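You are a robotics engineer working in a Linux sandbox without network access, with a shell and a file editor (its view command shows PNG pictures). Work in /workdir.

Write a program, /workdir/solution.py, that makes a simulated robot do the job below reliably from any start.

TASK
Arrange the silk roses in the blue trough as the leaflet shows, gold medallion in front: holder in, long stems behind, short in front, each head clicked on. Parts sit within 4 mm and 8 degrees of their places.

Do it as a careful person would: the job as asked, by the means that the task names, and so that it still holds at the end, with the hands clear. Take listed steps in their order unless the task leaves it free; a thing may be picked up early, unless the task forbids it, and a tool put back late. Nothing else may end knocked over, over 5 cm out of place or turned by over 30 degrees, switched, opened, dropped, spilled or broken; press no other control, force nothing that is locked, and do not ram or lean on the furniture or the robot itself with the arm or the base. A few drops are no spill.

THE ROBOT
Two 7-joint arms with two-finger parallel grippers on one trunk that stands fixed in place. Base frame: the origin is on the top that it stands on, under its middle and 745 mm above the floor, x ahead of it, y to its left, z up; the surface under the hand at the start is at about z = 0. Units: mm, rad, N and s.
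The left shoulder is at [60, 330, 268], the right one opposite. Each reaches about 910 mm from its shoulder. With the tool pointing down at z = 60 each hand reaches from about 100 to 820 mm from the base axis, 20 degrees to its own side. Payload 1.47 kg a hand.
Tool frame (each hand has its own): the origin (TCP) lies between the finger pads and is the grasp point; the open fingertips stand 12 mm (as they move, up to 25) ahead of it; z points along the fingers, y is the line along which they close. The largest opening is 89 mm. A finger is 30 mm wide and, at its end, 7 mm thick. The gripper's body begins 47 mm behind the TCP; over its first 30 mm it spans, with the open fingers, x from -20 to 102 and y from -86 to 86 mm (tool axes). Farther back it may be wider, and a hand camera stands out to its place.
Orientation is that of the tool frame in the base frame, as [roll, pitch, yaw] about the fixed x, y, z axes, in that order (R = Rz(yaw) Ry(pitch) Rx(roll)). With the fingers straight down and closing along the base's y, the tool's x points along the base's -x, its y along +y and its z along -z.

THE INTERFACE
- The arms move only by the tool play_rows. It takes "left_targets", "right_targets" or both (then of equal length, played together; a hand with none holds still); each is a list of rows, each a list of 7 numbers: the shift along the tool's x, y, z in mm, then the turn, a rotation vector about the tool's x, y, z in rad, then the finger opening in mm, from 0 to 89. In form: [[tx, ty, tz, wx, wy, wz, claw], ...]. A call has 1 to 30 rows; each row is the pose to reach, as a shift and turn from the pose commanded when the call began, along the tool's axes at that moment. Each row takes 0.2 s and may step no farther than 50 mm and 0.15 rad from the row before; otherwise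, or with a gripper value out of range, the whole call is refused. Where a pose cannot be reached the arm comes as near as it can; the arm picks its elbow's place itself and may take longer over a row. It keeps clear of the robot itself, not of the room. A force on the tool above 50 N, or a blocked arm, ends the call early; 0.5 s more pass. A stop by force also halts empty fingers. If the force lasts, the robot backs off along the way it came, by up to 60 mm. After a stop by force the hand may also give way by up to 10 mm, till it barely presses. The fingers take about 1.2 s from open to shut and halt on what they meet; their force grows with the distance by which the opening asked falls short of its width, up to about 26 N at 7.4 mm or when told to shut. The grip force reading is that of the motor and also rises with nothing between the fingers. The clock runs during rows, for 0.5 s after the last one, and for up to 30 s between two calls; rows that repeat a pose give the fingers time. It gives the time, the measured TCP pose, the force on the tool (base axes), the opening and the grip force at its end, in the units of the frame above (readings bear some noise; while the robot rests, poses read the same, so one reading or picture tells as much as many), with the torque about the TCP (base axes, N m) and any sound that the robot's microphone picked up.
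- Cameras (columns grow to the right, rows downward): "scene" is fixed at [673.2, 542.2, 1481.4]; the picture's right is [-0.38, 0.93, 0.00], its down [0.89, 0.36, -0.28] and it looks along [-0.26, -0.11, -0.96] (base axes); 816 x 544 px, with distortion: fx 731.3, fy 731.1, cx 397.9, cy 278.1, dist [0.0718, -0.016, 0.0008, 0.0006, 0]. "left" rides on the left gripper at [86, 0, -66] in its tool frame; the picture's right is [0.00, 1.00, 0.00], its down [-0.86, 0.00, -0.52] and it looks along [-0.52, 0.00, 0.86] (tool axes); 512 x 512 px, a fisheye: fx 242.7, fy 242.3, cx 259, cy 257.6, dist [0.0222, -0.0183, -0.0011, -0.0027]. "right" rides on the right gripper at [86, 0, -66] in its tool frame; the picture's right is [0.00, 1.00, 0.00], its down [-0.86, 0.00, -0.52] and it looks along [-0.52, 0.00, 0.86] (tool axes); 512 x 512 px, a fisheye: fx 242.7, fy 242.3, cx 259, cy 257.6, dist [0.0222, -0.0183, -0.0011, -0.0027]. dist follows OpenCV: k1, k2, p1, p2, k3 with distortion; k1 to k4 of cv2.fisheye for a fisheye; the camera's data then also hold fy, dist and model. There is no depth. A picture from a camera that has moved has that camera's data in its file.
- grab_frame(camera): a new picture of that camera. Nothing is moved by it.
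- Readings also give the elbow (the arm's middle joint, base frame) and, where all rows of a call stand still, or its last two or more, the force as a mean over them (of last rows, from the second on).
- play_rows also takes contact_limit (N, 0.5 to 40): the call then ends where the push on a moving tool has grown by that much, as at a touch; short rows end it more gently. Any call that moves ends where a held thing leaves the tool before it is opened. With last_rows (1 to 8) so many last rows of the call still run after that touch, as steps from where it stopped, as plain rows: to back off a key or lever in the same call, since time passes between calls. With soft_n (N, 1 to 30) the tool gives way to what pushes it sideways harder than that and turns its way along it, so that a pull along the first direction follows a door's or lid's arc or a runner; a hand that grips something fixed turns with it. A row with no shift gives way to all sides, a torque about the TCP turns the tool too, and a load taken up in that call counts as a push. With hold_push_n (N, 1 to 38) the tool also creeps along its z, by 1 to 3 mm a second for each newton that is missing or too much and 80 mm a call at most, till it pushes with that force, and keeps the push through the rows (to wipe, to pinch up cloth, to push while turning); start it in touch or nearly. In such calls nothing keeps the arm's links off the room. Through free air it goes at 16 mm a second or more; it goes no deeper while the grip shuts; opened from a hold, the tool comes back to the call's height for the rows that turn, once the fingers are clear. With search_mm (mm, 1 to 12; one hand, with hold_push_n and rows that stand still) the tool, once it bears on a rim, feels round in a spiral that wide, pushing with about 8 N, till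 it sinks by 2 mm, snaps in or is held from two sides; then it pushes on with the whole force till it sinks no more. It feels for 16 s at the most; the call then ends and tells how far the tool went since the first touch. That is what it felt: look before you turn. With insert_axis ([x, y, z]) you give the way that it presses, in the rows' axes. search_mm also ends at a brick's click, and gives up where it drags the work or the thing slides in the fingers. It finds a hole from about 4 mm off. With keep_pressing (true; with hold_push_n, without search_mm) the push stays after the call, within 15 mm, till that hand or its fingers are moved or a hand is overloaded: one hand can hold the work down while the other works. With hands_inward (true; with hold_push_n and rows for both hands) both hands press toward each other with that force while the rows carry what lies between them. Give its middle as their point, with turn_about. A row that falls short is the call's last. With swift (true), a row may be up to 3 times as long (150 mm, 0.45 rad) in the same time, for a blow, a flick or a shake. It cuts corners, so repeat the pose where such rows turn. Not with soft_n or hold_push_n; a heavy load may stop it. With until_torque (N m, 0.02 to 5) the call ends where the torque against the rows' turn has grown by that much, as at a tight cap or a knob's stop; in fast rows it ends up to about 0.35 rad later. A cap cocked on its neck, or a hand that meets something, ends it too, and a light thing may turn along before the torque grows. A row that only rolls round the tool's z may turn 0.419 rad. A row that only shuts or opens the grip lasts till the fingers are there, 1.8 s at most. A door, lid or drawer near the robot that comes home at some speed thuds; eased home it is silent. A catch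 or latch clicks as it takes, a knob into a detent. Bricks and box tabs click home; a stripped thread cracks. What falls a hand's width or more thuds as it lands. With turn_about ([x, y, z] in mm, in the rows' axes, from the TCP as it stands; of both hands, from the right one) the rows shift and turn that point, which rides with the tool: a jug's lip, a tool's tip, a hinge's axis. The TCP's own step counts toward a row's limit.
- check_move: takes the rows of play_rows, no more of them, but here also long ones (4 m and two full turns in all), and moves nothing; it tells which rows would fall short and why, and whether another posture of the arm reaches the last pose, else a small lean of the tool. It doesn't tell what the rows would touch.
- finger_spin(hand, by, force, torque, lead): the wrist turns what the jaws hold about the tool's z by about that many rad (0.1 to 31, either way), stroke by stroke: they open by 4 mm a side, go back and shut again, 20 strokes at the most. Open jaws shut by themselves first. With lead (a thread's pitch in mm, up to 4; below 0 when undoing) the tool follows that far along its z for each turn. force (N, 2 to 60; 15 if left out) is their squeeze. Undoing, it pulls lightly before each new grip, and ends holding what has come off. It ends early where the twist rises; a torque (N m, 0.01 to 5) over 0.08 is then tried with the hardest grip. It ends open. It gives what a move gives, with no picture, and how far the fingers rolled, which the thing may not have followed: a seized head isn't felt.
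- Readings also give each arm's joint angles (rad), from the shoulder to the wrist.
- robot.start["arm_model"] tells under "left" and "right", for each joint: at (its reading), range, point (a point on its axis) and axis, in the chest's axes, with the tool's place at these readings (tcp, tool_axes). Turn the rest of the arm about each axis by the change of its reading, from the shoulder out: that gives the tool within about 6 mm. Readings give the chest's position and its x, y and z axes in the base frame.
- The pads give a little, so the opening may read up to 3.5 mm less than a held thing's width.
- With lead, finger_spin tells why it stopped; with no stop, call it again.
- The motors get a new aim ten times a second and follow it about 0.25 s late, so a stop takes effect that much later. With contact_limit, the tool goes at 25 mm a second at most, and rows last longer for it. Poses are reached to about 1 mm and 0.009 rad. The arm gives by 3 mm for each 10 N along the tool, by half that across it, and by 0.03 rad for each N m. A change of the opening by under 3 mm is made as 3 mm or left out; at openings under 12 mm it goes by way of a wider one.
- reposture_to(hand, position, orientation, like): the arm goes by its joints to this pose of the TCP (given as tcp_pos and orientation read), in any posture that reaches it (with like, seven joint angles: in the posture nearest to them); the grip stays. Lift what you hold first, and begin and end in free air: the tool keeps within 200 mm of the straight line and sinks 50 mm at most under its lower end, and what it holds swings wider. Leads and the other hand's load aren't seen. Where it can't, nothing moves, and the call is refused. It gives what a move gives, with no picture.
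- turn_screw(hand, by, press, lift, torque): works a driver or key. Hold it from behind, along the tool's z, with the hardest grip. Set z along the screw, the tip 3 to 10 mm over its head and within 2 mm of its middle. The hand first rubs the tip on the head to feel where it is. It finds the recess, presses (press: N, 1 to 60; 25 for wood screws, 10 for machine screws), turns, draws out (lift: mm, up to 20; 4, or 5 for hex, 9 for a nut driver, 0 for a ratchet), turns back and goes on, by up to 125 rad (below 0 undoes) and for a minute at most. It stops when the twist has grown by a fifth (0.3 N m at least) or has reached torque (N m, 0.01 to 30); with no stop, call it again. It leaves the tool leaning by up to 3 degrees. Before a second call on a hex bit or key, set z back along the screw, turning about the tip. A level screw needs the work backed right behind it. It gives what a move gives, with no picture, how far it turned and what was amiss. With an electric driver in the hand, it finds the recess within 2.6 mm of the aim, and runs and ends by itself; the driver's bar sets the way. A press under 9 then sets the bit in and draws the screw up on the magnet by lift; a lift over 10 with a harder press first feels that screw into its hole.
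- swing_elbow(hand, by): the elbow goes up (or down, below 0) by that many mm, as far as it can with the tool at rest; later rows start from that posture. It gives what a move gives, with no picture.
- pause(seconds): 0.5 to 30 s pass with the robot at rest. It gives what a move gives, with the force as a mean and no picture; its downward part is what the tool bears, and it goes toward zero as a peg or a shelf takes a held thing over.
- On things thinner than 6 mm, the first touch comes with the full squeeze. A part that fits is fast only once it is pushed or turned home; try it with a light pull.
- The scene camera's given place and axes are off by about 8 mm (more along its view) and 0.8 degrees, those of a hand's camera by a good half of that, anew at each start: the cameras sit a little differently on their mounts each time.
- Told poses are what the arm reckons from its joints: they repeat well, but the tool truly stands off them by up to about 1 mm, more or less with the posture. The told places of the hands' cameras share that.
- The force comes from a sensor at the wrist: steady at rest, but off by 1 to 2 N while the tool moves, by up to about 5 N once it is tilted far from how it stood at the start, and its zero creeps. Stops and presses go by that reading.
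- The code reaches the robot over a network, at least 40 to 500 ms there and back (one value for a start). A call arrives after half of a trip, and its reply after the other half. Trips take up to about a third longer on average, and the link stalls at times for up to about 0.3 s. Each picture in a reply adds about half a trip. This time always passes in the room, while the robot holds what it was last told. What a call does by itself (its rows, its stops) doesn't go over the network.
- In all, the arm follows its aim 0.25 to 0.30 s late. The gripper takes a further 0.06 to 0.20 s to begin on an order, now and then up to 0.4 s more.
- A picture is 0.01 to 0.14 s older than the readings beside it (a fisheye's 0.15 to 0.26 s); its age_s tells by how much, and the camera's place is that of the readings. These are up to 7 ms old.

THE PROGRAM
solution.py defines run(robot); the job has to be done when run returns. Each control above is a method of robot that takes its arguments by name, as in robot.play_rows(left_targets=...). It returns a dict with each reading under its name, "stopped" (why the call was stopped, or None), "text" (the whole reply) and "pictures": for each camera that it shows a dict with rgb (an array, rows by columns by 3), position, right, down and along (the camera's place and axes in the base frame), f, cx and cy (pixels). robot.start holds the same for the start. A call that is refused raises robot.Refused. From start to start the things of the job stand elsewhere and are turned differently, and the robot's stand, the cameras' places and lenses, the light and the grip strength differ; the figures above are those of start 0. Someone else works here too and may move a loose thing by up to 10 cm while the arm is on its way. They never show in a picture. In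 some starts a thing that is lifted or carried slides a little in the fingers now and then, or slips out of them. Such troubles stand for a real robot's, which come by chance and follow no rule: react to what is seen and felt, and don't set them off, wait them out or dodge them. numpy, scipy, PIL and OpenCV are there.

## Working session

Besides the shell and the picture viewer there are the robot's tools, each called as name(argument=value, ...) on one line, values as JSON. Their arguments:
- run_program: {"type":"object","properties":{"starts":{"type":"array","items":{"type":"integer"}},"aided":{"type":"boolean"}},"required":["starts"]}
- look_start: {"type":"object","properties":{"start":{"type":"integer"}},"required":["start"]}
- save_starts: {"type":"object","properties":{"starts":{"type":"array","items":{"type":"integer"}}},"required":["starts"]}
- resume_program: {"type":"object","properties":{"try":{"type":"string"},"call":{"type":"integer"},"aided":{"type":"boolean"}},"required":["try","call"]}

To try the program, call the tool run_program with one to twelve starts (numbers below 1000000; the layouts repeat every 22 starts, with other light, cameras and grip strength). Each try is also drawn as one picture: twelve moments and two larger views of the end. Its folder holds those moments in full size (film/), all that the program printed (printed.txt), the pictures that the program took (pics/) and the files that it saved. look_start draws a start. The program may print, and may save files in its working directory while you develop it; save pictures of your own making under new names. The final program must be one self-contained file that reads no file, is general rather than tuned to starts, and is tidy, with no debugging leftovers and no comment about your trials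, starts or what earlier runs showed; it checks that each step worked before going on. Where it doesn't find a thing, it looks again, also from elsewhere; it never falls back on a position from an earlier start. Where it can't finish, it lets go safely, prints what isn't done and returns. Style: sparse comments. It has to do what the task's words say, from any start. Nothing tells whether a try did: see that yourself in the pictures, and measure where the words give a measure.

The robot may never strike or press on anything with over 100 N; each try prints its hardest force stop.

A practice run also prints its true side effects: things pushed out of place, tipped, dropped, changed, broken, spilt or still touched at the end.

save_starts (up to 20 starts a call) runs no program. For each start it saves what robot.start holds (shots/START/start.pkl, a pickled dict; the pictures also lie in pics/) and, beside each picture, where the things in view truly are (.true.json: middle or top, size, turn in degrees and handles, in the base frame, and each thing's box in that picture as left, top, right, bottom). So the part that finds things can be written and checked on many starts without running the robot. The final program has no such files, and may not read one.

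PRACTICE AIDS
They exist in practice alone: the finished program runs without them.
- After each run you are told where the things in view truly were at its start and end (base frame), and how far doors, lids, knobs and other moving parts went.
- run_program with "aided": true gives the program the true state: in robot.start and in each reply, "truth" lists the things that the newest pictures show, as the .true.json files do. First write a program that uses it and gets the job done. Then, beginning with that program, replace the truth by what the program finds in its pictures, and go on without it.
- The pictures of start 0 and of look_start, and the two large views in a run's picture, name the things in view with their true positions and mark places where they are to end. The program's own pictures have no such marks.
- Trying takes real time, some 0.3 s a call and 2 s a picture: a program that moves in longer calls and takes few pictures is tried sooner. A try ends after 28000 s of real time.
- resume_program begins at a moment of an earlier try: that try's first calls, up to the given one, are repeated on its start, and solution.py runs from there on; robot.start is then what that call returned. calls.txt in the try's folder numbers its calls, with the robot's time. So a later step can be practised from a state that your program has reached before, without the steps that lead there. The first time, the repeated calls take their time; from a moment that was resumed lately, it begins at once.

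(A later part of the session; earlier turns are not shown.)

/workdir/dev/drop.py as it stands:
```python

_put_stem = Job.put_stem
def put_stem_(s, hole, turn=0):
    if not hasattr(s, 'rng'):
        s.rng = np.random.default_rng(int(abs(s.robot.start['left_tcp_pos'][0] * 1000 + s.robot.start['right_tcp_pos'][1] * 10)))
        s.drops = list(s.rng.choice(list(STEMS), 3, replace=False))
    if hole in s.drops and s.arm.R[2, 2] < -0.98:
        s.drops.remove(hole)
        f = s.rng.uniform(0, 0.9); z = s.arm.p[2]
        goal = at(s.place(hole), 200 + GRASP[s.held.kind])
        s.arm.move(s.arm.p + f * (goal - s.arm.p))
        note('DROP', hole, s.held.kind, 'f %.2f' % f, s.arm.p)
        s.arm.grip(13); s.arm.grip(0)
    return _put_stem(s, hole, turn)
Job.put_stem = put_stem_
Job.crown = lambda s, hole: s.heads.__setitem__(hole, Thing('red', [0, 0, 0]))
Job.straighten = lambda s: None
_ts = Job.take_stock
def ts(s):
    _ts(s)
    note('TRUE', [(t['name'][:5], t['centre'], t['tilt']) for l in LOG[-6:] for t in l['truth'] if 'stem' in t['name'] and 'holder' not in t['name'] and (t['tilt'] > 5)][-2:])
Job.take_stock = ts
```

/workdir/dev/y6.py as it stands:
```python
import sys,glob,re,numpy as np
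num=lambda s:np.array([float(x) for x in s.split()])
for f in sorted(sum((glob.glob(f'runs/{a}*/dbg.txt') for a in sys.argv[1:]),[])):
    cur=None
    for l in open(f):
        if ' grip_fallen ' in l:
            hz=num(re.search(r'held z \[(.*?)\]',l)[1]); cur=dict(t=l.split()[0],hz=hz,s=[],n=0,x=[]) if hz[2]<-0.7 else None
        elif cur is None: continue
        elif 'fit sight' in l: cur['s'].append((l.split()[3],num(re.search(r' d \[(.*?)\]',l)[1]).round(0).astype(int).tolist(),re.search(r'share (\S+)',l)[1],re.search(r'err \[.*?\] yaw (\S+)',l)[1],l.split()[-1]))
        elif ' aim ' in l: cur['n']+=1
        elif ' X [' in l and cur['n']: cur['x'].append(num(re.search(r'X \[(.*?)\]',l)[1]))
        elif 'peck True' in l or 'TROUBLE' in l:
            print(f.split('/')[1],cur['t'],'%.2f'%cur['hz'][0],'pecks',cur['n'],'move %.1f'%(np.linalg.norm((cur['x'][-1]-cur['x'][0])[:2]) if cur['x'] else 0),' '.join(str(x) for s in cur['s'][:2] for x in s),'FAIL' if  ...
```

run_program(starts=[36,42,7,38,1,12,6,19], aided=true)

```text
start 36: the program ran to its end; ended at 1404 s after 705 calls; force stops 0; side effects: none; picture: runs/045_start36/film.png
truly, at the start (base frame, mm): blue flower trough middle [311.0, 327.0, 47.0], turned 91.0 degrees; green stem holder middle [456.0, 330.0, 43.0], turned 91.0 degrees; long rose stem middle [281.0, -21.0, 22.0], turned 55.0 degrees; long rose stem middle [291.0, 72.0, 73.0], turned -179.0 degrees; long rose stem middle [289.0, 147.0, 73.0], turned -179.0 degrees; short rose stem middle [422.0, -1.0, 56.0], turned -179.0 degrees; short rose stem middle [421.0, 74.0, 56.0], turned -179.0 degrees; short rose stem middle [419.0, 149.0, 56.0], turned -179.0 degrees; white silk rose middle [411.0,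 586.0, 42.0], turned 91.0 degrees; red silk rose middle [292.0, 502.0, 42.0], turned 91.0 degrees; white silk rose middle [289.0, 666.0, 42.0], turned 91.0 degrees; pink silk rose middle [412.0, 504.0, 42.0], turned 91.0 degrees; yellow silk rose middle [409.0, 668.0, 42.0], turned 91.0 degrees; pink silk rose middle [291.0, 584.0, 42.0], turned 91.0 degrees; brown work board middle [356.0, 328.0, 16.0], turned 91.0 degrees; rose leaflet middle [9.0, 658.0, 133.0], turned 89.0 degrees
truly, at the end (base frame, mm): blue flower trough middle [311.0, 327.0, 47.0], turned 91.0 degrees; green stem holder middle [311.0, 326.0, 70.0], turned 90.0 degrees; long rose stem middle [283.0, 259.0, 108.0], turned -88.0 degrees; long rose stem middle [282.0, 326.0, 108.0], turned 90.0 degrees; long rose stem middle [282.0, 391.0, 108.0], turned 91.0 degrees; short rose stem middle [339.0, 260.0, 91.0], turned -87.0 degrees; short rose stem middle [339.0, 391.0, 91.0], turned 90.0 degrees; short rose stem middle [339.0, 326.0, 91.0], turned 93.0 degrees; white silk rose middle [411.0, 586.0, 42.0], turned 91.0 degrees; red silk rose middle [292.0, 502.0, 42.0], turned 91.0 degrees; white silk rose middle [289.0, 666.0, 42.0], turned 91.0 degrees; pink silk rose middle [412.0, 504.0, 42.0], turned 91.0 degrees; yellow silk rose middle [409.0, 668.0, 42.0], turned 91.0 degrees; pink silk rose middle [291.0, 584.0, 42.0], turned 91.0 degrees; brown work board middle [356.0, 328.0, 16.0], turned 91.0 degrees
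long stem: it slipped out of the fingers (long)
long stem: the fingers don't get down beside the stem
short stem: it slipped out of the fingers (short)
short stem: it slipped out of the fingers (short)
short stem: the fingers don't get down beside the stem

start 42: the program ran to its end; ended at 1442 s after 726 calls; force stops 0; side effects: none; picture: runs/045_start42/film.png
truly, at the start (base frame, mm): blue flower trough middle [388.0, 239.0, 47.0], turned 46.0 degrees; green stem holder middle [492.0, 138.0, 43.0], turned 46.0 degrees; long rose stem middle [140.0, 21.0, 73.0], turned 136.0 degrees; long rose stem middle [192.0, 74.0, 73.0], turned 136.0 degrees; long rose stem middle [245.0, 128.0, 73.0], turned 136.0 degrees; short rose stem middle [233.0, -70.0, 56.0], turned 136.0 degrees; short rose stem middle [285.0, -17.0, 56.0], turned 136.0 degrees; short rose stem middle [338.0, 37.0, 56.0], turned 136.0 degrees; white silk rose middle [643.0, 349.0, 42.0], turned 46.0 degrees; red silk rose middle [500.0, 375.0, 42.0], turned 46.0 degrees; white silk rose middle [615.0, 492.0, 42.0], turned 46.0 degrees; pink silk rose middle [586.0, 291.0, 42.0], turned 46.0 degrees; yellow silk rose middle [701.0, 408.0, 42.0], turned 46.0 degrees; pink silk rose middle [558.0, 433.0, 42.0], turned 46.0 degrees; rose leaflet middle [334.0, 631.0, 133.0], turned 56.0 degrees; brown work board middle [421.0, 208.0, 16.0], turned 46.0 degrees
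truly, at the end (base frame, mm): blue flower trough middle [388.0, 239.0, 47.0], turned 46.0 degrees; green stem holder middle [387.0, 239.0, 70.0], turned 46.0 degrees; long rose stem middle [321.0, 211.0, 108.0], turned -134.0 degrees; long rose stem middle [413.0, 305.0, 108.0], turned 46.0 degrees; long rose stem middle [367.0, 259.0, 108.0], turned 46.0 degrees; short rose stem middle [334.0, 122.0, 56.0], turned 142.0 degrees; short rose stem middle [453.0, 267.0, 91.0], turned -132.0 degrees; short rose stem middle [407.0, 219.0, 91.0], turned 45.0 degrees; white silk rose middle [643.0, 349.0, 42.0], turned 46.0 degrees; red silk rose middle [500.0, 375.0, 42.0], turned 46.0 degrees; white silk rose middle [615.0, 492.0, 42.0], turned 46.0 degrees; pink silk rose middle [586.0, 291.0, 42.0], turned 46.0 degrees; yellow silk rose middle [701.0, 408.0, 42.0], turned 46.0 degrees; pink silk rose middle [558.0, 433.0, 42.0], turned 46.0 degrees; brown work board middle [421.0, 208.0, 16.0], turned 46.0 degrees
long stem: it slipped out of the fingers (long)
short stem: it slipped out of the fingers (short)
short stem: it slipped out of the fingers (short)
short stem: the hand touched something
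short stem: the hand touched something
short stem: the hand touched something
short stem: the hand touched something
short stem: the hand touched something
short stem: the hand touched something
short stem: the hand touched something
short stem: the hand touched something
short stem: the hand touched something
not done: short stem in place 0
not done: pink head in place 0

start 7: the program ran to its end; ended at 826 s after 499 calls; force stops 0; side effects: none; picture: runs/045_start7/film.png
truly, at the start (base frame, mm): blue flower trough middle [309.0, 347.0, 47.0], turned 92.0 degrees; green stem holder middle [455.0, 376.0, 43.0], turned -105.0 degrees; long rose stem middle [296.0, 16.0, 73.0], turned -178.0 degrees; long rose stem middle [293.0, 91.0, 73.0], turned -178.0 degrees; long rose stem middle [290.0, 166.0, 73.0], turned -178.0 degrees; short rose stem middle [426.0, 21.0, 56.0], turned -178.0 degrees; short rose stem middle [423.0, 96.0, 56.0], turned -178.0 degrees; short rose stem middle [420.0, 171.0, 56.0], turned -178.0 degrees; white silk rose middle [405.0, 608.0, 42.0], turned 92.0 degrees; red silk rose middle [288.0, 521.0, 42.0], turned 92.0 degrees; white silk rose middle [283.0, 685.0, 42.0], turned 92.0 degrees; pink silk rose middle [408.0, 526.0, 42.0], turned 92.0 degrees; yellow silk rose middle [403.0, 689.0, 42.0], turned 92.0 degrees; pink silk rose middle [285.0, 603.0, 42.0], turned 92.0 degrees; rose leaflet middle [23.0, 639.0, 133.0], turned 95.0 degrees; brown work board middle [354.0, 349.0, 16.0], turned 92.0 degrees
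truly, at the end (base frame, mm): blue flower trough middle [309.0, 347.0, 47.0], turned 92.0 degrees; green stem holder middle [308.0, 346.0, 70.0], turned -89.0 degrees; long rose stem middle [279.0, 411.0, 108.0], turned 92.0 degrees; long rose stem middle [281.0, 345.0, 108.0], turned 92.0 degrees; long rose stem middle [281.0, 278.0, 108.0], turned -91.0 degrees; short rose stem middle [335.0, 412.0, 91.0], turned 92.0 degrees; short rose stem middle [338.0, 280.0, 91.0], turned -89.0 degrees; short rose stem middle [337.0, 346.0, 91.0], turned 92.0 degrees; white silk rose middle [405.0, 608.0, 42.0], turned 92.0 degrees; red silk rose middle [288.0, 521.0, 42.0], turned 92.0 degrees; white silk rose middle [283.0, 685.0, 42.0], turned 92.0 degrees; pink silk rose middle [408.0, 526.0, 42.0], turned 92.0 degrees; yellow silk rose middle [403.0, 689.0, 42.0], turned 92.0 degrees; pink silk rose middle [285.0, 603.0, 42.0], turned 92.0 degrees; brown work board middle [354.0, 349.0, 16.0], turned 92.0 degrees
long stem: it slipped out of the fingers (long)
short stem: it slipped out of the fingers (short)

start 38: the program ran to its end; ended at 750 s after 414 calls; force stops 0; side effects: none; picture: runs/045_start38/film.png
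truly, at the start (base frame, mm): blue flower trough middle [300.0, 312.0, 47.0], turned 90.0 degrees; green stem holder middle [445.0, 312.0, 43.0], turned 90.0 degrees; long rose stem middle [276.0, -19.0, 73.0], turned -180.0 degrees; long rose stem middle [276.0, 56.0, 73.0], turned -180.0 degrees; long rose stem middle [275.0, 131.0, 73.0], turned -180.0 degrees; short rose stem middle [471.0, -80.0, 11.0], turned 58.0 degrees; short rose stem middle [406.0, 57.0, 56.0], turned -180.0 degrees; short rose stem middle [405.0, 132.0, 56.0], turned -180.0 degrees; white silk rose middle [404.0, 569.0, 42.0], turned 90.0 degrees; red silk rose middle [284.0, 486.0, 42.0], turned 90.0 degrees; white silk rose middle [283.0, 650.0, 42.0], turned 90.0 degrees; pink silk rose middle [404.0, 487.0, 42.0], turned 90.0 degrees; yellow silk rose middle [403.0, 651.0, 42.0], turned 90.0 degrees; pink silk rose middle [284.0, 568.0, 42.0], turned 90.0 degrees; rose leaflet middle [22.0, 658.0, 133.0], turned 97.0 degrees; brown work board middle [345.0, 312.0, 16.0], turned 90.0 degrees
truly, at the end (base frame, mm): blue flower trough middle [300.0, 312.0, 47.0], turned 90.0 degrees; green stem holder middle [299.0, 311.0, 70.0], turned 90.0 degrees; long rose stem middle [271.0, 244.0, 108.0], turned 89.0 degrees; long rose stem middle [271.0, 376.0, 108.0], turned 89.0 degrees; long rose stem middle [270.0, 311.0, 108.0], turned 89.0 degrees; short rose stem middle [326.0, 245.0, 91.0], turned -89.0 degrees; short rose stem middle [327.0, 376.0, 91.0], turned 89.0 degrees; short rose stem middle [327.0, 310.0, 91.0], turned 89.0 degrees; white silk rose middle [404.0, 569.0, 42.0], turned 90.0 degrees; red silk rose middle [284.0, 486.0, 42.0], turned 90.0 degrees; white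 silk rose middle [283.0, 650.0, 42.0], turned 90.0 degrees; pink silk rose middle [404.0, 487.0, 42.0], turned 90.0 degrees; yellow silk rose middle [403.0, 651.0, 42.0], turned 90.0 degrees; pink silk rose middle [284.0, 568.0, 42.0], turned 90.0 degrees; brown work board middle [345.0, 312.0, 16.0], turned 90.0 degrees
long stem: it slipped out of the fingers (long)
short stem: it slipped out of the fingers (short)

start 1: the program ran to its end; ended at 1718 s after 810 calls; force stops 0; side effects: none; picture: runs/045_start1/film.png
truly, at the start (base frame, mm): blue flower trough middle [306.0, 272.0, 47.0], turned 88.0 degrees; green stem holder middle [434.0, 297.0, 43.0], turned -93.0 degrees; long rose stem middle [267.0, -57.0, 73.0], turned 178.0 degrees; long rose stem middle [270.0, 18.0, 73.0], turned 178.0 degrees; long rose stem middle [273.0, 93.0, 73.0], turned 178.0 degrees; short rose stem middle [397.0, -62.0, 56.0], turned 178.0 degrees; short rose stem middle [400.0, 13.0, 56.0], turned 178.0 degrees; short rose stem middle [403.0, 88.0, 56.0], turned 178.0 degrees; white silk rose middle [421.0, 524.0, 42.0], turned 88.0 degrees; red silk rose middle [298.0, 447.0, 42.0], turned 88.0 degrees; white silk rose middle [305.0, 611.0, 42.0], turned 88.0 degrees; pink silk rose middle [418.0, 442.0, 42.0], turned 88.0 degrees; yellow silk rose middle [425.0, 606.0, 42.0], turned 88.0 degrees; pink silk rose middle [301.0, 529.0, 42.0], turned 88.0 degrees; brown work board middle [350.0, 270.0, 16.0], turned 88.0 degrees
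truly, at the end (base frame, mm): blue flower trough middle [306.0, 272.0, 47.0], turned 88.0 degrees; green stem holder middle [305.0, 272.0, 70.0], turned -93.0 degrees; long rose stem middle [281.0, 339.0, 108.0], turned 85.0 degrees; long rose stem middle [277.0, 274.0, 108.0], turned 86.0 degrees; long rose stem middle [273.0, 208.0, 108.0], turned 89.0 degrees; short rose stem middle [336.0, 336.0, 91.0], turned 88.0 degrees; short rose stem middle [329.0, 204.0, 91.0], turned -91.0 degrees; short rose stem middle [333.0, 270.0, 91.0], turned 88.0 degrees; white silk rose middle [421.0, 524.0, 42.0], turned 88.0 degrees; red silk rose middle [298.0, 447.0, 42.0], turned 88.0 degrees; white silk rose middle [305.0, 611.0, 42.0], turned 88.0 degrees; pink silk rose middle [418.0, 442.0, 42.0], turned 88.0 degrees; yellow silk rose middle [425.0, 606.0, 42.0], turned 88.0 degrees; pink silk rose middle [301.0, 529.0, 42.0], turned 88.0 degrees; brown work board middle [350.0, 270.0, 16.0], turned 88.0 degrees
long stem: it slipped out of the fingers (long)
long stem: it slipped out of the fingers (long)
long stem: the hand touched something
long stem: the fingers don't get down beside the stem
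short stem: it slipped out of the fingers (short)
short stem: it slipped out of the fingers (short)

start 12: the program ran to its end; ended at 691 s after 445 calls; force stops 0; side effects: none; picture: runs/045_start12/film.png
truly, at the start (base frame, mm): blue flower trough middle [305.0, 280.0, 47.0], turned 90.0 degrees; green stem holder middle [450.0, 279.0, 43.0], turned 90.0 degrees; long rose stem middle [278.0, -50.0, 73.0], turned 180.0 degrees; long rose stem middle [279.0, 25.0, 73.0], turned 180.0 degrees; long rose stem middle [279.0, 100.0, 73.0], turned 180.0 degrees; short rose stem middle [408.0, -51.0, 56.0], turned 180.0 degrees; short rose stem middle [409.0, 24.0, 56.0], turned 180.0 degrees; short rose stem middle [409.0, 99.0, 56.0], turned 180.0 degrees; white silk rose middle [412.0, 536.0, 42.0], turned 90.0 degrees; red silk rose middle [291.0, 455.0, 42.0], turned 90.0 degrees; white silk rose middle [292.0, 619.0, 42.0], turned 90.0 degrees; pink silk rose middle [411.0, 454.0, 42.0], turned 90.0 degrees; yellow silk rose middle [412.0, 618.0, 42.0], turned 90.0 degrees; pink silk rose middle [292.0, 537.0, 42.0], turned 90.0 degrees; brown work board middle [350.0, 279.0, 16.0], turned 90.0 degrees; rose leaflet middle [59.0, 650.0, 133.0], turned 88.0 degrees
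truly, at the end (base frame, mm): blue flower trough middle [305.0, 280.0, 47.0], turned 90.0 degrees; green stem holder middle [303.0, 280.0, 70.0], turned 90.0 degrees; long rose stem middle [276.0, 346.0, 108.0], turned 90.0 degrees; long rose stem middle [275.0, 281.0, 108.0], turned 90.0 degrees; long rose stem middle [274.0, 215.0, 108.0], turned -92.0 degrees; short rose stem middle [332.0, 214.0, 91.0], turned 93.0 degrees; short rose stem middle [332.0, 347.0, 91.0], turned 91.0 degrees; short rose stem middle [332.0, 280.0, 91.0], turned 90.0 degrees; white silk rose middle [412.0, 536.0, 42.0], turned 90.0 degrees; red silk rose middle [291.0, 455.0, 42.0], turned 90.0 degrees; white silk rose middle [292.0, 619.0, 42.0], turned 90.0 degrees; pink silk rose middle [411.0, 454.0, 42.0], turned 90.0 degrees; yellow silk rose middle [412.0, 618.0, 42.0], turned 90.0 degrees; pink silk rose middle [292.0, 537.0, 42.0], turned 90.0 degrees; brown work board middle [350.0, 279.0, 16.0], turned 90.0 degrees
long stem: it slipped out of the fingers (long)
short stem: it slipped out of the fingers (short)

start 6: the program ran to its end; ended at 1001 s after 568 calls; force stops 0; side effects: none; picture: runs/045_start6/film.png
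truly, at the start (base frame, mm): blue flower trough middle [304.0, 350.0, 47.0], turned 93.0 degrees; green stem holder middle [446.0, 337.0, 43.0], turned 89.0 degrees; long rose stem middle [270.0, 11.0, 73.0], turned 179.0 degrees; long rose stem middle [271.0, 86.0, 73.0], turned 179.0 degrees; long rose stem middle [273.0, 161.0, 73.0], turned 179.0 degrees; short rose stem middle [400.0, 8.0, 56.0], turned 179.0 degrees; short rose stem middle [401.0, 83.0, 56.0], turned 179.0 degrees; short rose stem middle [403.0, 158.0, 56.0], turned 179.0 degrees; white silk rose middle [412.0, 595.0, 42.0], turned 89.0 degrees; red silk rose middle [290.0, 515.0, 42.0], turned 89.0 degrees; white silk rose middle [293.0, 679.0, 42.0], turned 89.0 degrees; pink silk rose middle [410.0, 513.0, 42.0], turned 89.0 degrees; yellow silk rose middle [413.0, 677.0, 42.0], turned 89.0 degrees; pink silk rose middle [292.0, 597.0, 42.0], turned 89.0 degrees; brown work board middle [346.0, 339.0, 16.0], turned 89.0 degrees
truly, at the end (base frame, mm): blue flower trough middle [304.0, 350.0, 47.0], turned 93.0 degrees; green stem holder middle [304.0, 349.0, 70.0], turned 93.0 degrees; long rose stem middle [272.0, 414.0, 108.0], turned 92.0 degrees; long rose stem middle [280.0, 282.0, 108.0], turned 94.0 degrees; long rose stem middle [275.0, 347.0, 108.0], turned -90.0 degrees; short rose stem middle [335.0, 284.0, 91.0], turned 93.0 degrees; short rose stem middle [329.0, 417.0, 91.0], turned 93.0 degrees; short rose stem middle [332.0, 350.0, 91.0], turned 92.0 degrees; white silk rose middle [412.0, 595.0, 42.0], turned 89.0 degrees; red silk rose middle [290.0, 515.0, 42.0], turned 89.0 degrees; white silk rose middle [293.0, 679.0, 42.0], turned 89.0 degrees; pink silk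 rose middle [410.0, 513.0, 42.0], turned 89.0 degrees; yellow silk rose middle [413.0, 677.0, 42.0], turned 89.0 degrees; pink silk rose middle [292.0, 597.0, 42.0], turned 89.0 degrees; brown work board middle [347.0, 339.0, 16.0], turned 89.0 degrees
long stem: it slipped out of the fingers (long)
long stem: it slipped out of the fingers (long)
long stem: the grip missed (long)
short stem: it slipped out of the fingers (short)

start 19: the program ran to its end; ended at 922 s after 507 calls; force stops 0; side effects: none; picture: runs/045_start19/film.png
truly, at the start (base frame, mm): blue flower trough middle [349.0, 191.0, 47.0], turned 87.0 degrees; green stem holder middle [494.0, 183.0, 43.0], turned 87.0 degrees; long rose stem middle [307.0, -137.0, 73.0], turned 177.0 degrees; long rose stem middle [311.0, -63.0, 73.0], turned 177.0 degrees; long rose stem middle [315.0, 12.0, 73.0], turned 177.0 degrees; short rose stem middle [437.0, -144.0, 56.0], turned 177.0 degrees; short rose stem middle [441.0, -69.0, 56.0], turned 177.0 degrees; short rose stem middle [445.0, 6.0, 56.0], turned 177.0 degrees; white silk rose middle [467.0, 442.0, 42.0], turned 87.0 degrees; red silk rose middle [343.0, 366.0, 42.0], turned 87.0 degrees; white silk rose middle [352.0, 530.0, 42.0], turned 87.0 degrees; pink silk rose middle [463.0, 360.0, 42.0], turned 87.0 degrees; yellow silk rose middle [472.0, 524.0, 42.0], turned 87.0 degrees; pink silk rose middle [348.0, 448.0, 42.0], turned 87.0 degrees
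truly, at the end (base frame, mm): blue flower trough middle [349.0, 191.0, 47.0], turned 87.0 degrees; green stem holder middle [349.0, 189.0, 70.0], turned 87.0 degrees; long rose stem middle [324.0, 256.0, 108.0], turned 88.0 degrees; long rose stem middle [318.0, 125.0, 108.0], turned 86.0 degrees; long rose stem middle [320.0, 190.0, 108.0], turned 88.0 degrees; short rose stem middle [374.0, 121.0, 91.0], turned 87.0 degrees; short rose stem middle [380.0, 253.0, 91.0], turned 87.0 degrees; short rose stem middle [377.0, 188.0, 91.0], turned 87.0 degrees; white silk rose middle [467.0, 442.0, 42.0], turned 87.0 degrees; red silk rose middle [343.0, 366.0, 42.0], turned 87.0 degrees; white silk rose middle [352.0, 530.0, 42.0], turned 87.0 degrees; pink silk rose middle [463.0, 360.0, 42.0], turned 87.0 degrees; yellow silk rose middle [472.0, 524.0, 42.0], turned 87.0 degrees; pink silk rose middle [348.0, 448.0, 42.0], turned 87.0 degrees; brown work board middle [394.0, 188.0, 16.0], turned 87.0 degrees
holder: the grip missed (holder)
long stem: it slipped out of the fingers (long)
short stem: it slipped out of the fingers (short)
short stem: it slipped out of the fingers (short)
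```

```bash
cd /workdir && python dev/y6.py 045 | cut -c1-150; echo; grep -B7 -m2 "TROUBLE the hand" runs/045_start42/dbg.txt | sed 's/\["stopped in row \([0-9]*\) (left hand): the force on the tool.*/STOP \1/' | tr -s ' ' | cut -c1-200; echo;  grep -B9 -A3 "TROUBLE the grip missed (holder" runs/045_start19/dbg.txt | tr -s ' ' | cut -c1-170
```

```text
045_start1 414.0 -0.02 pecks 2 move 0.7 long [0, 2, 5] 0.89 -12.6 1.4/1 long [0, 0, 1] 0.89 -5.0 0.8/2 
045_start1 778.8 -0.62 pecks 37 move 0.4 long [-11, 1, 1] 0.67 -156.1 7.8/0 long [0, 0, 0] 0.67 -155.5 0.5/7 
045_start1 1593.6 -0.56 pecks 2 move 0.8 short [-7, -1, 0] 0.48 20.1 4.8/1 short [1, 1, 0] 0.84 6.8 1.1/4 
045_start12 415.7 -0.62 pecks 2 move 0.3 long [-6, 0, 0] 0.77 5.2 3.7/0 long [0, 0, 0] 0.78 6.5 0.3/4 
045_start19 502.8 -0.61 pecks 1 move 0.0 long [-32, 0, 6] 0.70 -140.4 22.4/21 long [-7, 1, 1] 0.84 155.6 5.4/2 
045_start36 413.0 -0.62 pecks 11 move 1.0 long [-8, 1, 0] 0.68 -166.2 5.7/0 long [0, 0, 0] 0.67 -165.5 0.2/5 
045_start36 766.9 -0.61 pecks 11 move 1.9 long [-8, 1, 0] 0.68 13.7 5.9/1 long [0, 1, 0] 0.69 14.3 0.3/6 
045_start36 1292.5 -0.56 pecks 2 move 1.3 short [-3, 2, 0] 0.59 11.9 2.7/2 short [0, 1, 0] 0.62 13.1 0.1/3 
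045_start38 663.2 -0.57 pecks 3 move 0.9 short [-7, 2, 0] 0.70 -19.9 4.9/2 short [0, 1, 0] 0.66 14.5 0.4/4 
045_start42 523.6 -0.62 pecks 10 move 2.2 long [-6, 8, 1] 0.73 13.4 6.8/1 long [-2, 1, 0] 0.73 19.9 1.5/6 
045_start42 806.7 -0.56 pecks 2 move 1.0 short [-4, 5, 0] 0.69 25.0 4.4/1 short [1, 1, 0] 0.69 27.6 0.9/6 
045_start6 243.2 -0.04 pecks 4 move 0.7 long [2, -1, 0] 0.93 -0.8 1.6/0 long [0, 0, 0] 0.93 -1.9 0.7/1 
045_start6 637.2 -0.62 pecks 11 move 0.9 long [-9, -1, 0] 0.70 -167.9 6.2/1 long [0, 0, 0] 0.71 -168.2 0.3/5 
045_start7 428.5 -0.62 pecks 5 move 0.8 long [-7, 2, 0] 0.78 6.6 4.4/1 long [-1, 0, 0] 0.78 7.1 0.8/4 
045_start7 758.5 -0.56 pecks 2 move 0.6 short [-7, 3, 0] 0.72 3.1 5.4/2 short [1, 0, 0] 0.70 4.8 0.7/4 

 923.3 take_stock [('short', [334.0, 123.0, 54.0], 0.0), 7]
 923.3 TRUE []
 941.9 look 91 pick_stem<plant [333.7 124.7 229.7] -3.01 24.4
 941.9 study short [333.39 122.1 7.11] yaw 141.4 share 0.90 err [-0.61 0.1 -2.39] yaw -0.6 tilt 0.0/0
 948.3 look 92 pick_stem<plant [333.6 122. 142.2] 2.81 24.4
 948.3 study short [333.82 121.83 8.36] yaw 142.1 share 0.90 err [-0.18 -0.17 -1.14] yaw 0.1 tilt 0.0/0
 952.2 X [333.8 122.4 110.3] [-1.4 1.2 1.6] STOP 4
 952.2 TROUBLE the hand touched something
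--
 979.9 take_stock [('short', [333.0, 123.0, 55.0], 0.0), 7]
 979.9 TRUE []
1001.5 look 100 pick_stem<plant [332.7 124.2 229.9] -3.0 23.5
1001.5 study short [332.81 121.96 8.81] yaw 141.5 share 0.89 err [-1.19 -0.04 -0.69] yaw -0.5 tilt 0.0/0
1007.9 look 101 pick_stem<plant [333.1 121.4 143.6] 2.82 23.5
1007.9 study short [333.53 121.92 8.85] yaw 142.3 share 0.89 err [-0.47 -0.08 -0.65] yaw 0.3 tilt 0.0/0
1011.8 X [332.6 121.6 110.2] [-1. 1.1 1. ] STOP 4
1011.8 TROUBLE the hand touched something

 59.6 look 15 track<approach [346.8 131. 214.4] 1.52 88.7
 59.6 fit refit_trough trough [349.37 190.12 0. ] d [-0.66 -0.39 0. ] dyaw -0.1 share 0.98 err [ 0.37 -0.88 0. ] yaw 0.0 tilt 0.0/0
 59.6 fit refit_trough trough [349.37 190.12 0. ] d [-0.66 -0.39 0. ] dyaw -0.1 share 0.98 err [ 0.37 -0.88 0. ] yaw 0.0 tilt 0.0/0
 62.7 look 16 find_front<prepare [413.1 187.1 214.9] -0.05 88.7
 62.7 prepare [ 0.41 -0.48 -1.51 -13.51 6.17 5.16] trough [349.37 190.12 0. ] 87.0
 66.7 look 17 track<approach [345.8 130.6 214.6] 1.52 88.7
 66.7 fit refit_trough trough [349.64 190.07 0. ] d [ 0.26 -0.05 0. ] dyaw -0.1 share 0.98 err [ 0.64 -0.93 0. ] yaw -0.0 tilt 0.0/0
 66.7 fit refit_trough trough [349.64 190.07 0. ] d [ 0.26 -0.05 0. ] dyaw -0.1 share 0.98 err [ 0.64 -0.93 0. ] yaw -0.0 tilt 0.0/0
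 71.8 look 18 pick_holder<put_holder [493.7 183.1 149.8] 1.52 88.7
 79.3 TROUBLE the grip missed (holder)
 85.2 look 19 track<approach [346.1 130.3 215. ] 1.52 88.3
 85.2 fit refit_trough trough [349.51 189.93 0. ] d [-0.12 -0.14 0. ] dyaw 0.2 share 0.98 err [ 0.51 -1.07 0. ] yaw 0.2 tilt 0.0/0
 85.2 fit refit_trough trough [349.51 189.93 0. ] d [-0.12 -0.14 0. ] dyaw 0.2 share 0.98 err [ 0.51 -1.07 0. ] yaw 0.2 tilt 0.0/0
```

```bash
cd /workdir && ls dev runs | head -150 && wc -l dev/motion.py dev/vision.py dev/job.py dev/dbg.py dev/drop.py && cat dev/build.sh
```

```text
dev:
aid.py
aid2_body.py
build.sh
c3.npy
cam.py
data.py
dbg.py
drop.py
e1.py
e10.py
e11.py
e12.py
e2.py
e3.py
e4.py
e5.py
e6.py
e7.py
e8.py
e9.py
edit.py
final.py
final_v1.txt
hold.py
job.py
job_v1.bak
job_v2.bak
kin.py
lay.py
lean.py
mont.py
motion.py
motion_v1.bak
motion_v2.bak
mounts.pkl
off.py
pecks.sh
pk.py
pk2.py
pk3.py
rec.sh
res.py
show.sh
t1.py
t10.py
t11.py
t2.py
t3.py
t4.py
t5.py
t6.py
t7.py
t8.py
t9.py
tmp.py
u1.py
u10.py
u2.py
u3.py
u4.py
u5.py
u6.py
u7.py
u8.py
u9.py
vis0.py
vision.py
vision_v1.bak
vision_v2.bak
w1.py
w10.py
w11.py
w12.py
w13.py
w14.py
w15.py
w16.py
w2.py
w3.py
w4.py
w5.py
w6.py
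w7.py
w8.py
w9.py
x1.py
x2.py
x3.py
x4.py
x5.py
x6.py
x7.py
x8.py
x9.py
xlib.py
y1.py
y2.py
y3.py
y4.py
y5.py
y6.py
y7.py
y8.py
y9.py

runs:
002_start3
003_start3
004_start3
005_start3
006_start3
007_start3
008_start3
009_start3
010_start3
011_start3
012_start3
013_start0
013_start1
013_start10
013_start9
014_start10
015_start4
016_start4
017_start4
018_start10
019_start11
019_start2
019_start5
019_start6
019_start7
019_start8
020_start12
020_start13
020_start14
020_start15
020_start16
020_start17
020_start18
020_start9
021_start11
021_start2
023_start24
023_start28
023_start31
023_start36
023_start37
023_start38
024_start28
  172 dev/motion.py
  380 dev/vision.py
  766 dev/job.py
   64 dev/dbg.py
   22 dev/drop.py
 1404 total
cd /workdir
{ cat dev/motion.py; echo; echo; cat dev/vision.py; echo; echo; cat dev/job.py; for f in "$@"; do cat dev/$f.py; done; } > solution.py
python -c "import solution" && wc -l solution.py
```

```bash
cd /workdir && cat dev/motion.py
```

```text
"""Arrange the silk roses in the blue trough with the left arm and its camera. Units: mm, rad, N."""
import copy
import itertools
import math

import cv2
import numpy as np
from scipy.optimize import least_squares
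from scipy.spatial.transform import Rotation as Rot

PI = math.pi
UP = np.array([0.0, 0.0, 1.0])


def wrap(a, period=2 * PI):
    return (a + period / 2) % period - period / 2


def way(a):
    return np.array([math.cos(a), math.sin(a), 0.0])


def at(p, z):
    return np.array([p[0], p[1], z], float)


def span(a, b):
    return math.hypot(a[0] - b[0], a[1] - b[1])


def down(yaw):
    """Tool axes with the fingers straight down and the camera's side toward yaw."""
    return np.column_stack([way(yaw), way(yaw - PI / 2), -UP])


def turning(a, b):
    """The shortest turn from direction a to direction b."""
    axis = np.cross(a, b)
    return Rot.from_rotvec(axis / max(np.linalg.norm(axis), 1e-9) * math.atan2(np.linalg.norm(axis), a @ b)).as_matrix()


def bearing(d):
    return math.atan2(d[1], d[0])


class Trouble(Exception):
    pass


class Chain:
    """Kinematics of one arm, used to keep its elbow out of the room behind the robot."""

    def __init__(self, start, side):
        model, chest = start["arm_model"][side], np.array(start["chest position"])
        self.zero, self.limits = np.array(model["at"]), np.array(model["range"])
        self.points, self.tcp = np.array(model["point"]) + chest, np.array(model["tcp"]) + chest
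        self.axes = np.array([a / np.linalg.norm(a) for a in np.array(model["axis"])])
        self.tool = np.array(model["tool_axes"]).T
        self.shoulder, self.ahead = self.points[0], way(0)

    def forward(self, q):
        R, t, points, axes = np.eye(3), np.zeros(3), [], []
        turns = Rot.from_rotvec(self.axes * (q - self.zero)[:, None]).as_matrix()
        for p, a, turn in zip(self.points, self.axes, turns):
            points.append(R @ p + t)
            axes.append(R @ a)
            t, R = t + R @ (p - turn @ p), R @ turn
        return R @ self.tcp + t, R @ self.tool, np.array(points), np.array(axes)

    def solve(self, p, R, q):
        """Joint angles near q for a pose; None if there are none. The wrist rolls only for a tilted tool."""
        for _ in range(40):
            here, turned, points, axes = self.forward(q)
            error = np.r_[p - here, 300 * Rot.from_matrix(R @ turned.T).as_rotvec()]
            if np.linalg.norm(error) < 0.5:
                q = np.r_[q[:6], wrap(q[6])]
                room = np.minimum(q - self.limits[:, 0], self.limits[:, 1] - q)
                return q if room.min() > 0.05 and room[6] > 0.15 and q[3] > 0.6 else None
            J = np.vstack([np.cross(axes, here - points).T, 300 * axes.T])
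            J[:, 4 if R[2, 2] < -0.98 else 2] = 0
            step = J.T @ np.linalg.solve(J @ J.T + 25 * np.eye(6), error)
            q = q + step / max(1.0, np.abs(step).max() / 0.3)
        return None

    def postures(self, p, R):
        """Postures for a pose that keep the camera off the robot's columns and the elbow forward."""
        if min(span(p + 90 * R[:, 0], column) for column in ((0, 0), self.shoulder)) < 110:
            return []
        outward = bearing(p - self.shoulder)
        roll = bearing(R[:, 0]) - outward
        found = []
        for q5, q6, q7 in ((2.95, -1.2, roll - PI), (0.0, 1.2, roll)):
            for lean in (-0.35, 0.35):
                q = self.solve(p, R, np.array([-outward, lean, 0.0, 2.1, q5, q6, q7]))
                if q is not None and abs(q[2]) < 1.9:
                    found.append(q)
        return [q for q in found if ((self.forward(q)[2][2:4] - self.shoulder) @ self.ahead).min() > -175]

    def lowest(self, q0, q1):
        return min(self.forward(q0 + t * (q1 - q0))[0][2] for t in np.linspace(0, 1, 11))


class Arm:
    def __init__(self, robot, side):
        self.robot, self.side = robot, side
        self.chain = Chain(robot.start, side)
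        self.read(robot.start)
        self.claw, self.wrist = 89.0, np.sign(self.q[5])

    def read(self, reply):
        get = lambda key: np.array(reply[f"{self.side}_{key}"], float)
        self.p, self.q, self.force = get("tcp_pos"), get("joint angles"), get("ft_force")
        self.R = Rot.from_euler("xyz", get("orientation")).as_matrix()
        self.yaw = bearing(self.R[:, 0])
        self.gap, self.text, self.stopped = float(get("finger_gap")), reply["text"], reply["stopped"]

    def play(self, rows, **options):
        rows = [[float(v) for v in row] + [float(self.claw)] for row in rows]
        self.read(self.robot.play_rows(**{f"{self.side}_targets": rows}, **options))

    def shift(self, d, turn=(0, 0, 0), step=30, settle=0, **options):
        """Straight move by d (base axes). True if nothing stopped it."""
        d, turn = self.R.T @ np.asarray(d, float), np.asarray(turn, float)
        n = min(30 - settle, math.ceil(max(np.linalg.norm(d) / step, np.linalg.norm(turn) / 0.14, 1)))
        self.play([np.r_[d, turn] * min(k / n, 1) for k in range(1, n + settle + 1)], **options)
        return not self.stopped and "out of reach" not in self.text

    def move(self, p, R=None, **options):
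        R = down(self.yaw) if R is None else R
        return self.shift(p - self.p, Rot.from_matrix(self.R.T @ R).as_rotvec(), **options)

    def grip(self, claw):
        self.claw = claw
        self.play([np.zeros(6)] * 2)

    def swing(self, q, floor, splits=3):
        """Go by the joints to posture q, in shorter hops where one would dip or is refused."""
        p, R = self.chain.forward(q)[:2]
        if not splits or self.chain.lowest(self.q, q) > floor - 12:
            try:
                self.read(self.robot.reposture_to(
                    hand=self.side, position=p.tolist(), like=q.tolist(),
                    orientation=Rot.from_matrix(R).as_euler("xyz").tolist()))
                return not self.stopped and np.linalg.norm(self.p - p) < 15
            except self.robot.Refused:
                if not splits:
                    return False
        half = (self.q + q) / 2
        p, R = self.chain.forward(half)[:2]
        raised = self.chain.solve(at(p, max(p[2], floor)), R, half)
        return self.swing(half if raised is None else raised, floor, splits - 1) and self.swing(q, floor, splits - 1)

    def travel(self, p, R):
        """Go through free air to a pose, in a posture that keeps the elbow clear."""
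        floor = min(self.p[2], p[2])
        cost = lambda q: (q[5] * self.wrist < 0, np.abs(q - self.q)[:4].max())
        for q in sorted(self.chain.postures(p, R), key=cost):
            if (q[5] * self.q[5] > 0 or self.turn_wrist()) and self.swing(q, floor):
                return True
            if self.stopped:
                break
        return False

    def turn_wrist(self):
        """Turn the wrist over, in the free air ahead. Turned over, it lets the elbow stay farther forward."""
        chain = self.chain
        options = chain.postures(chain.shoulder + 350 * chain.ahead + 60 * UP, down(bearing(chain.ahead) + PI / 2))
        for sign in (np.sign(self.q[5]), -np.sign(self.q[5])):
            q = min((q for q in options if q[5] * sign > 0), key=lambda q: np.abs(q - self.q)[:4].max())
            if not self.swing(q, min(self.p[2], 280)):
                return False
        return True
```

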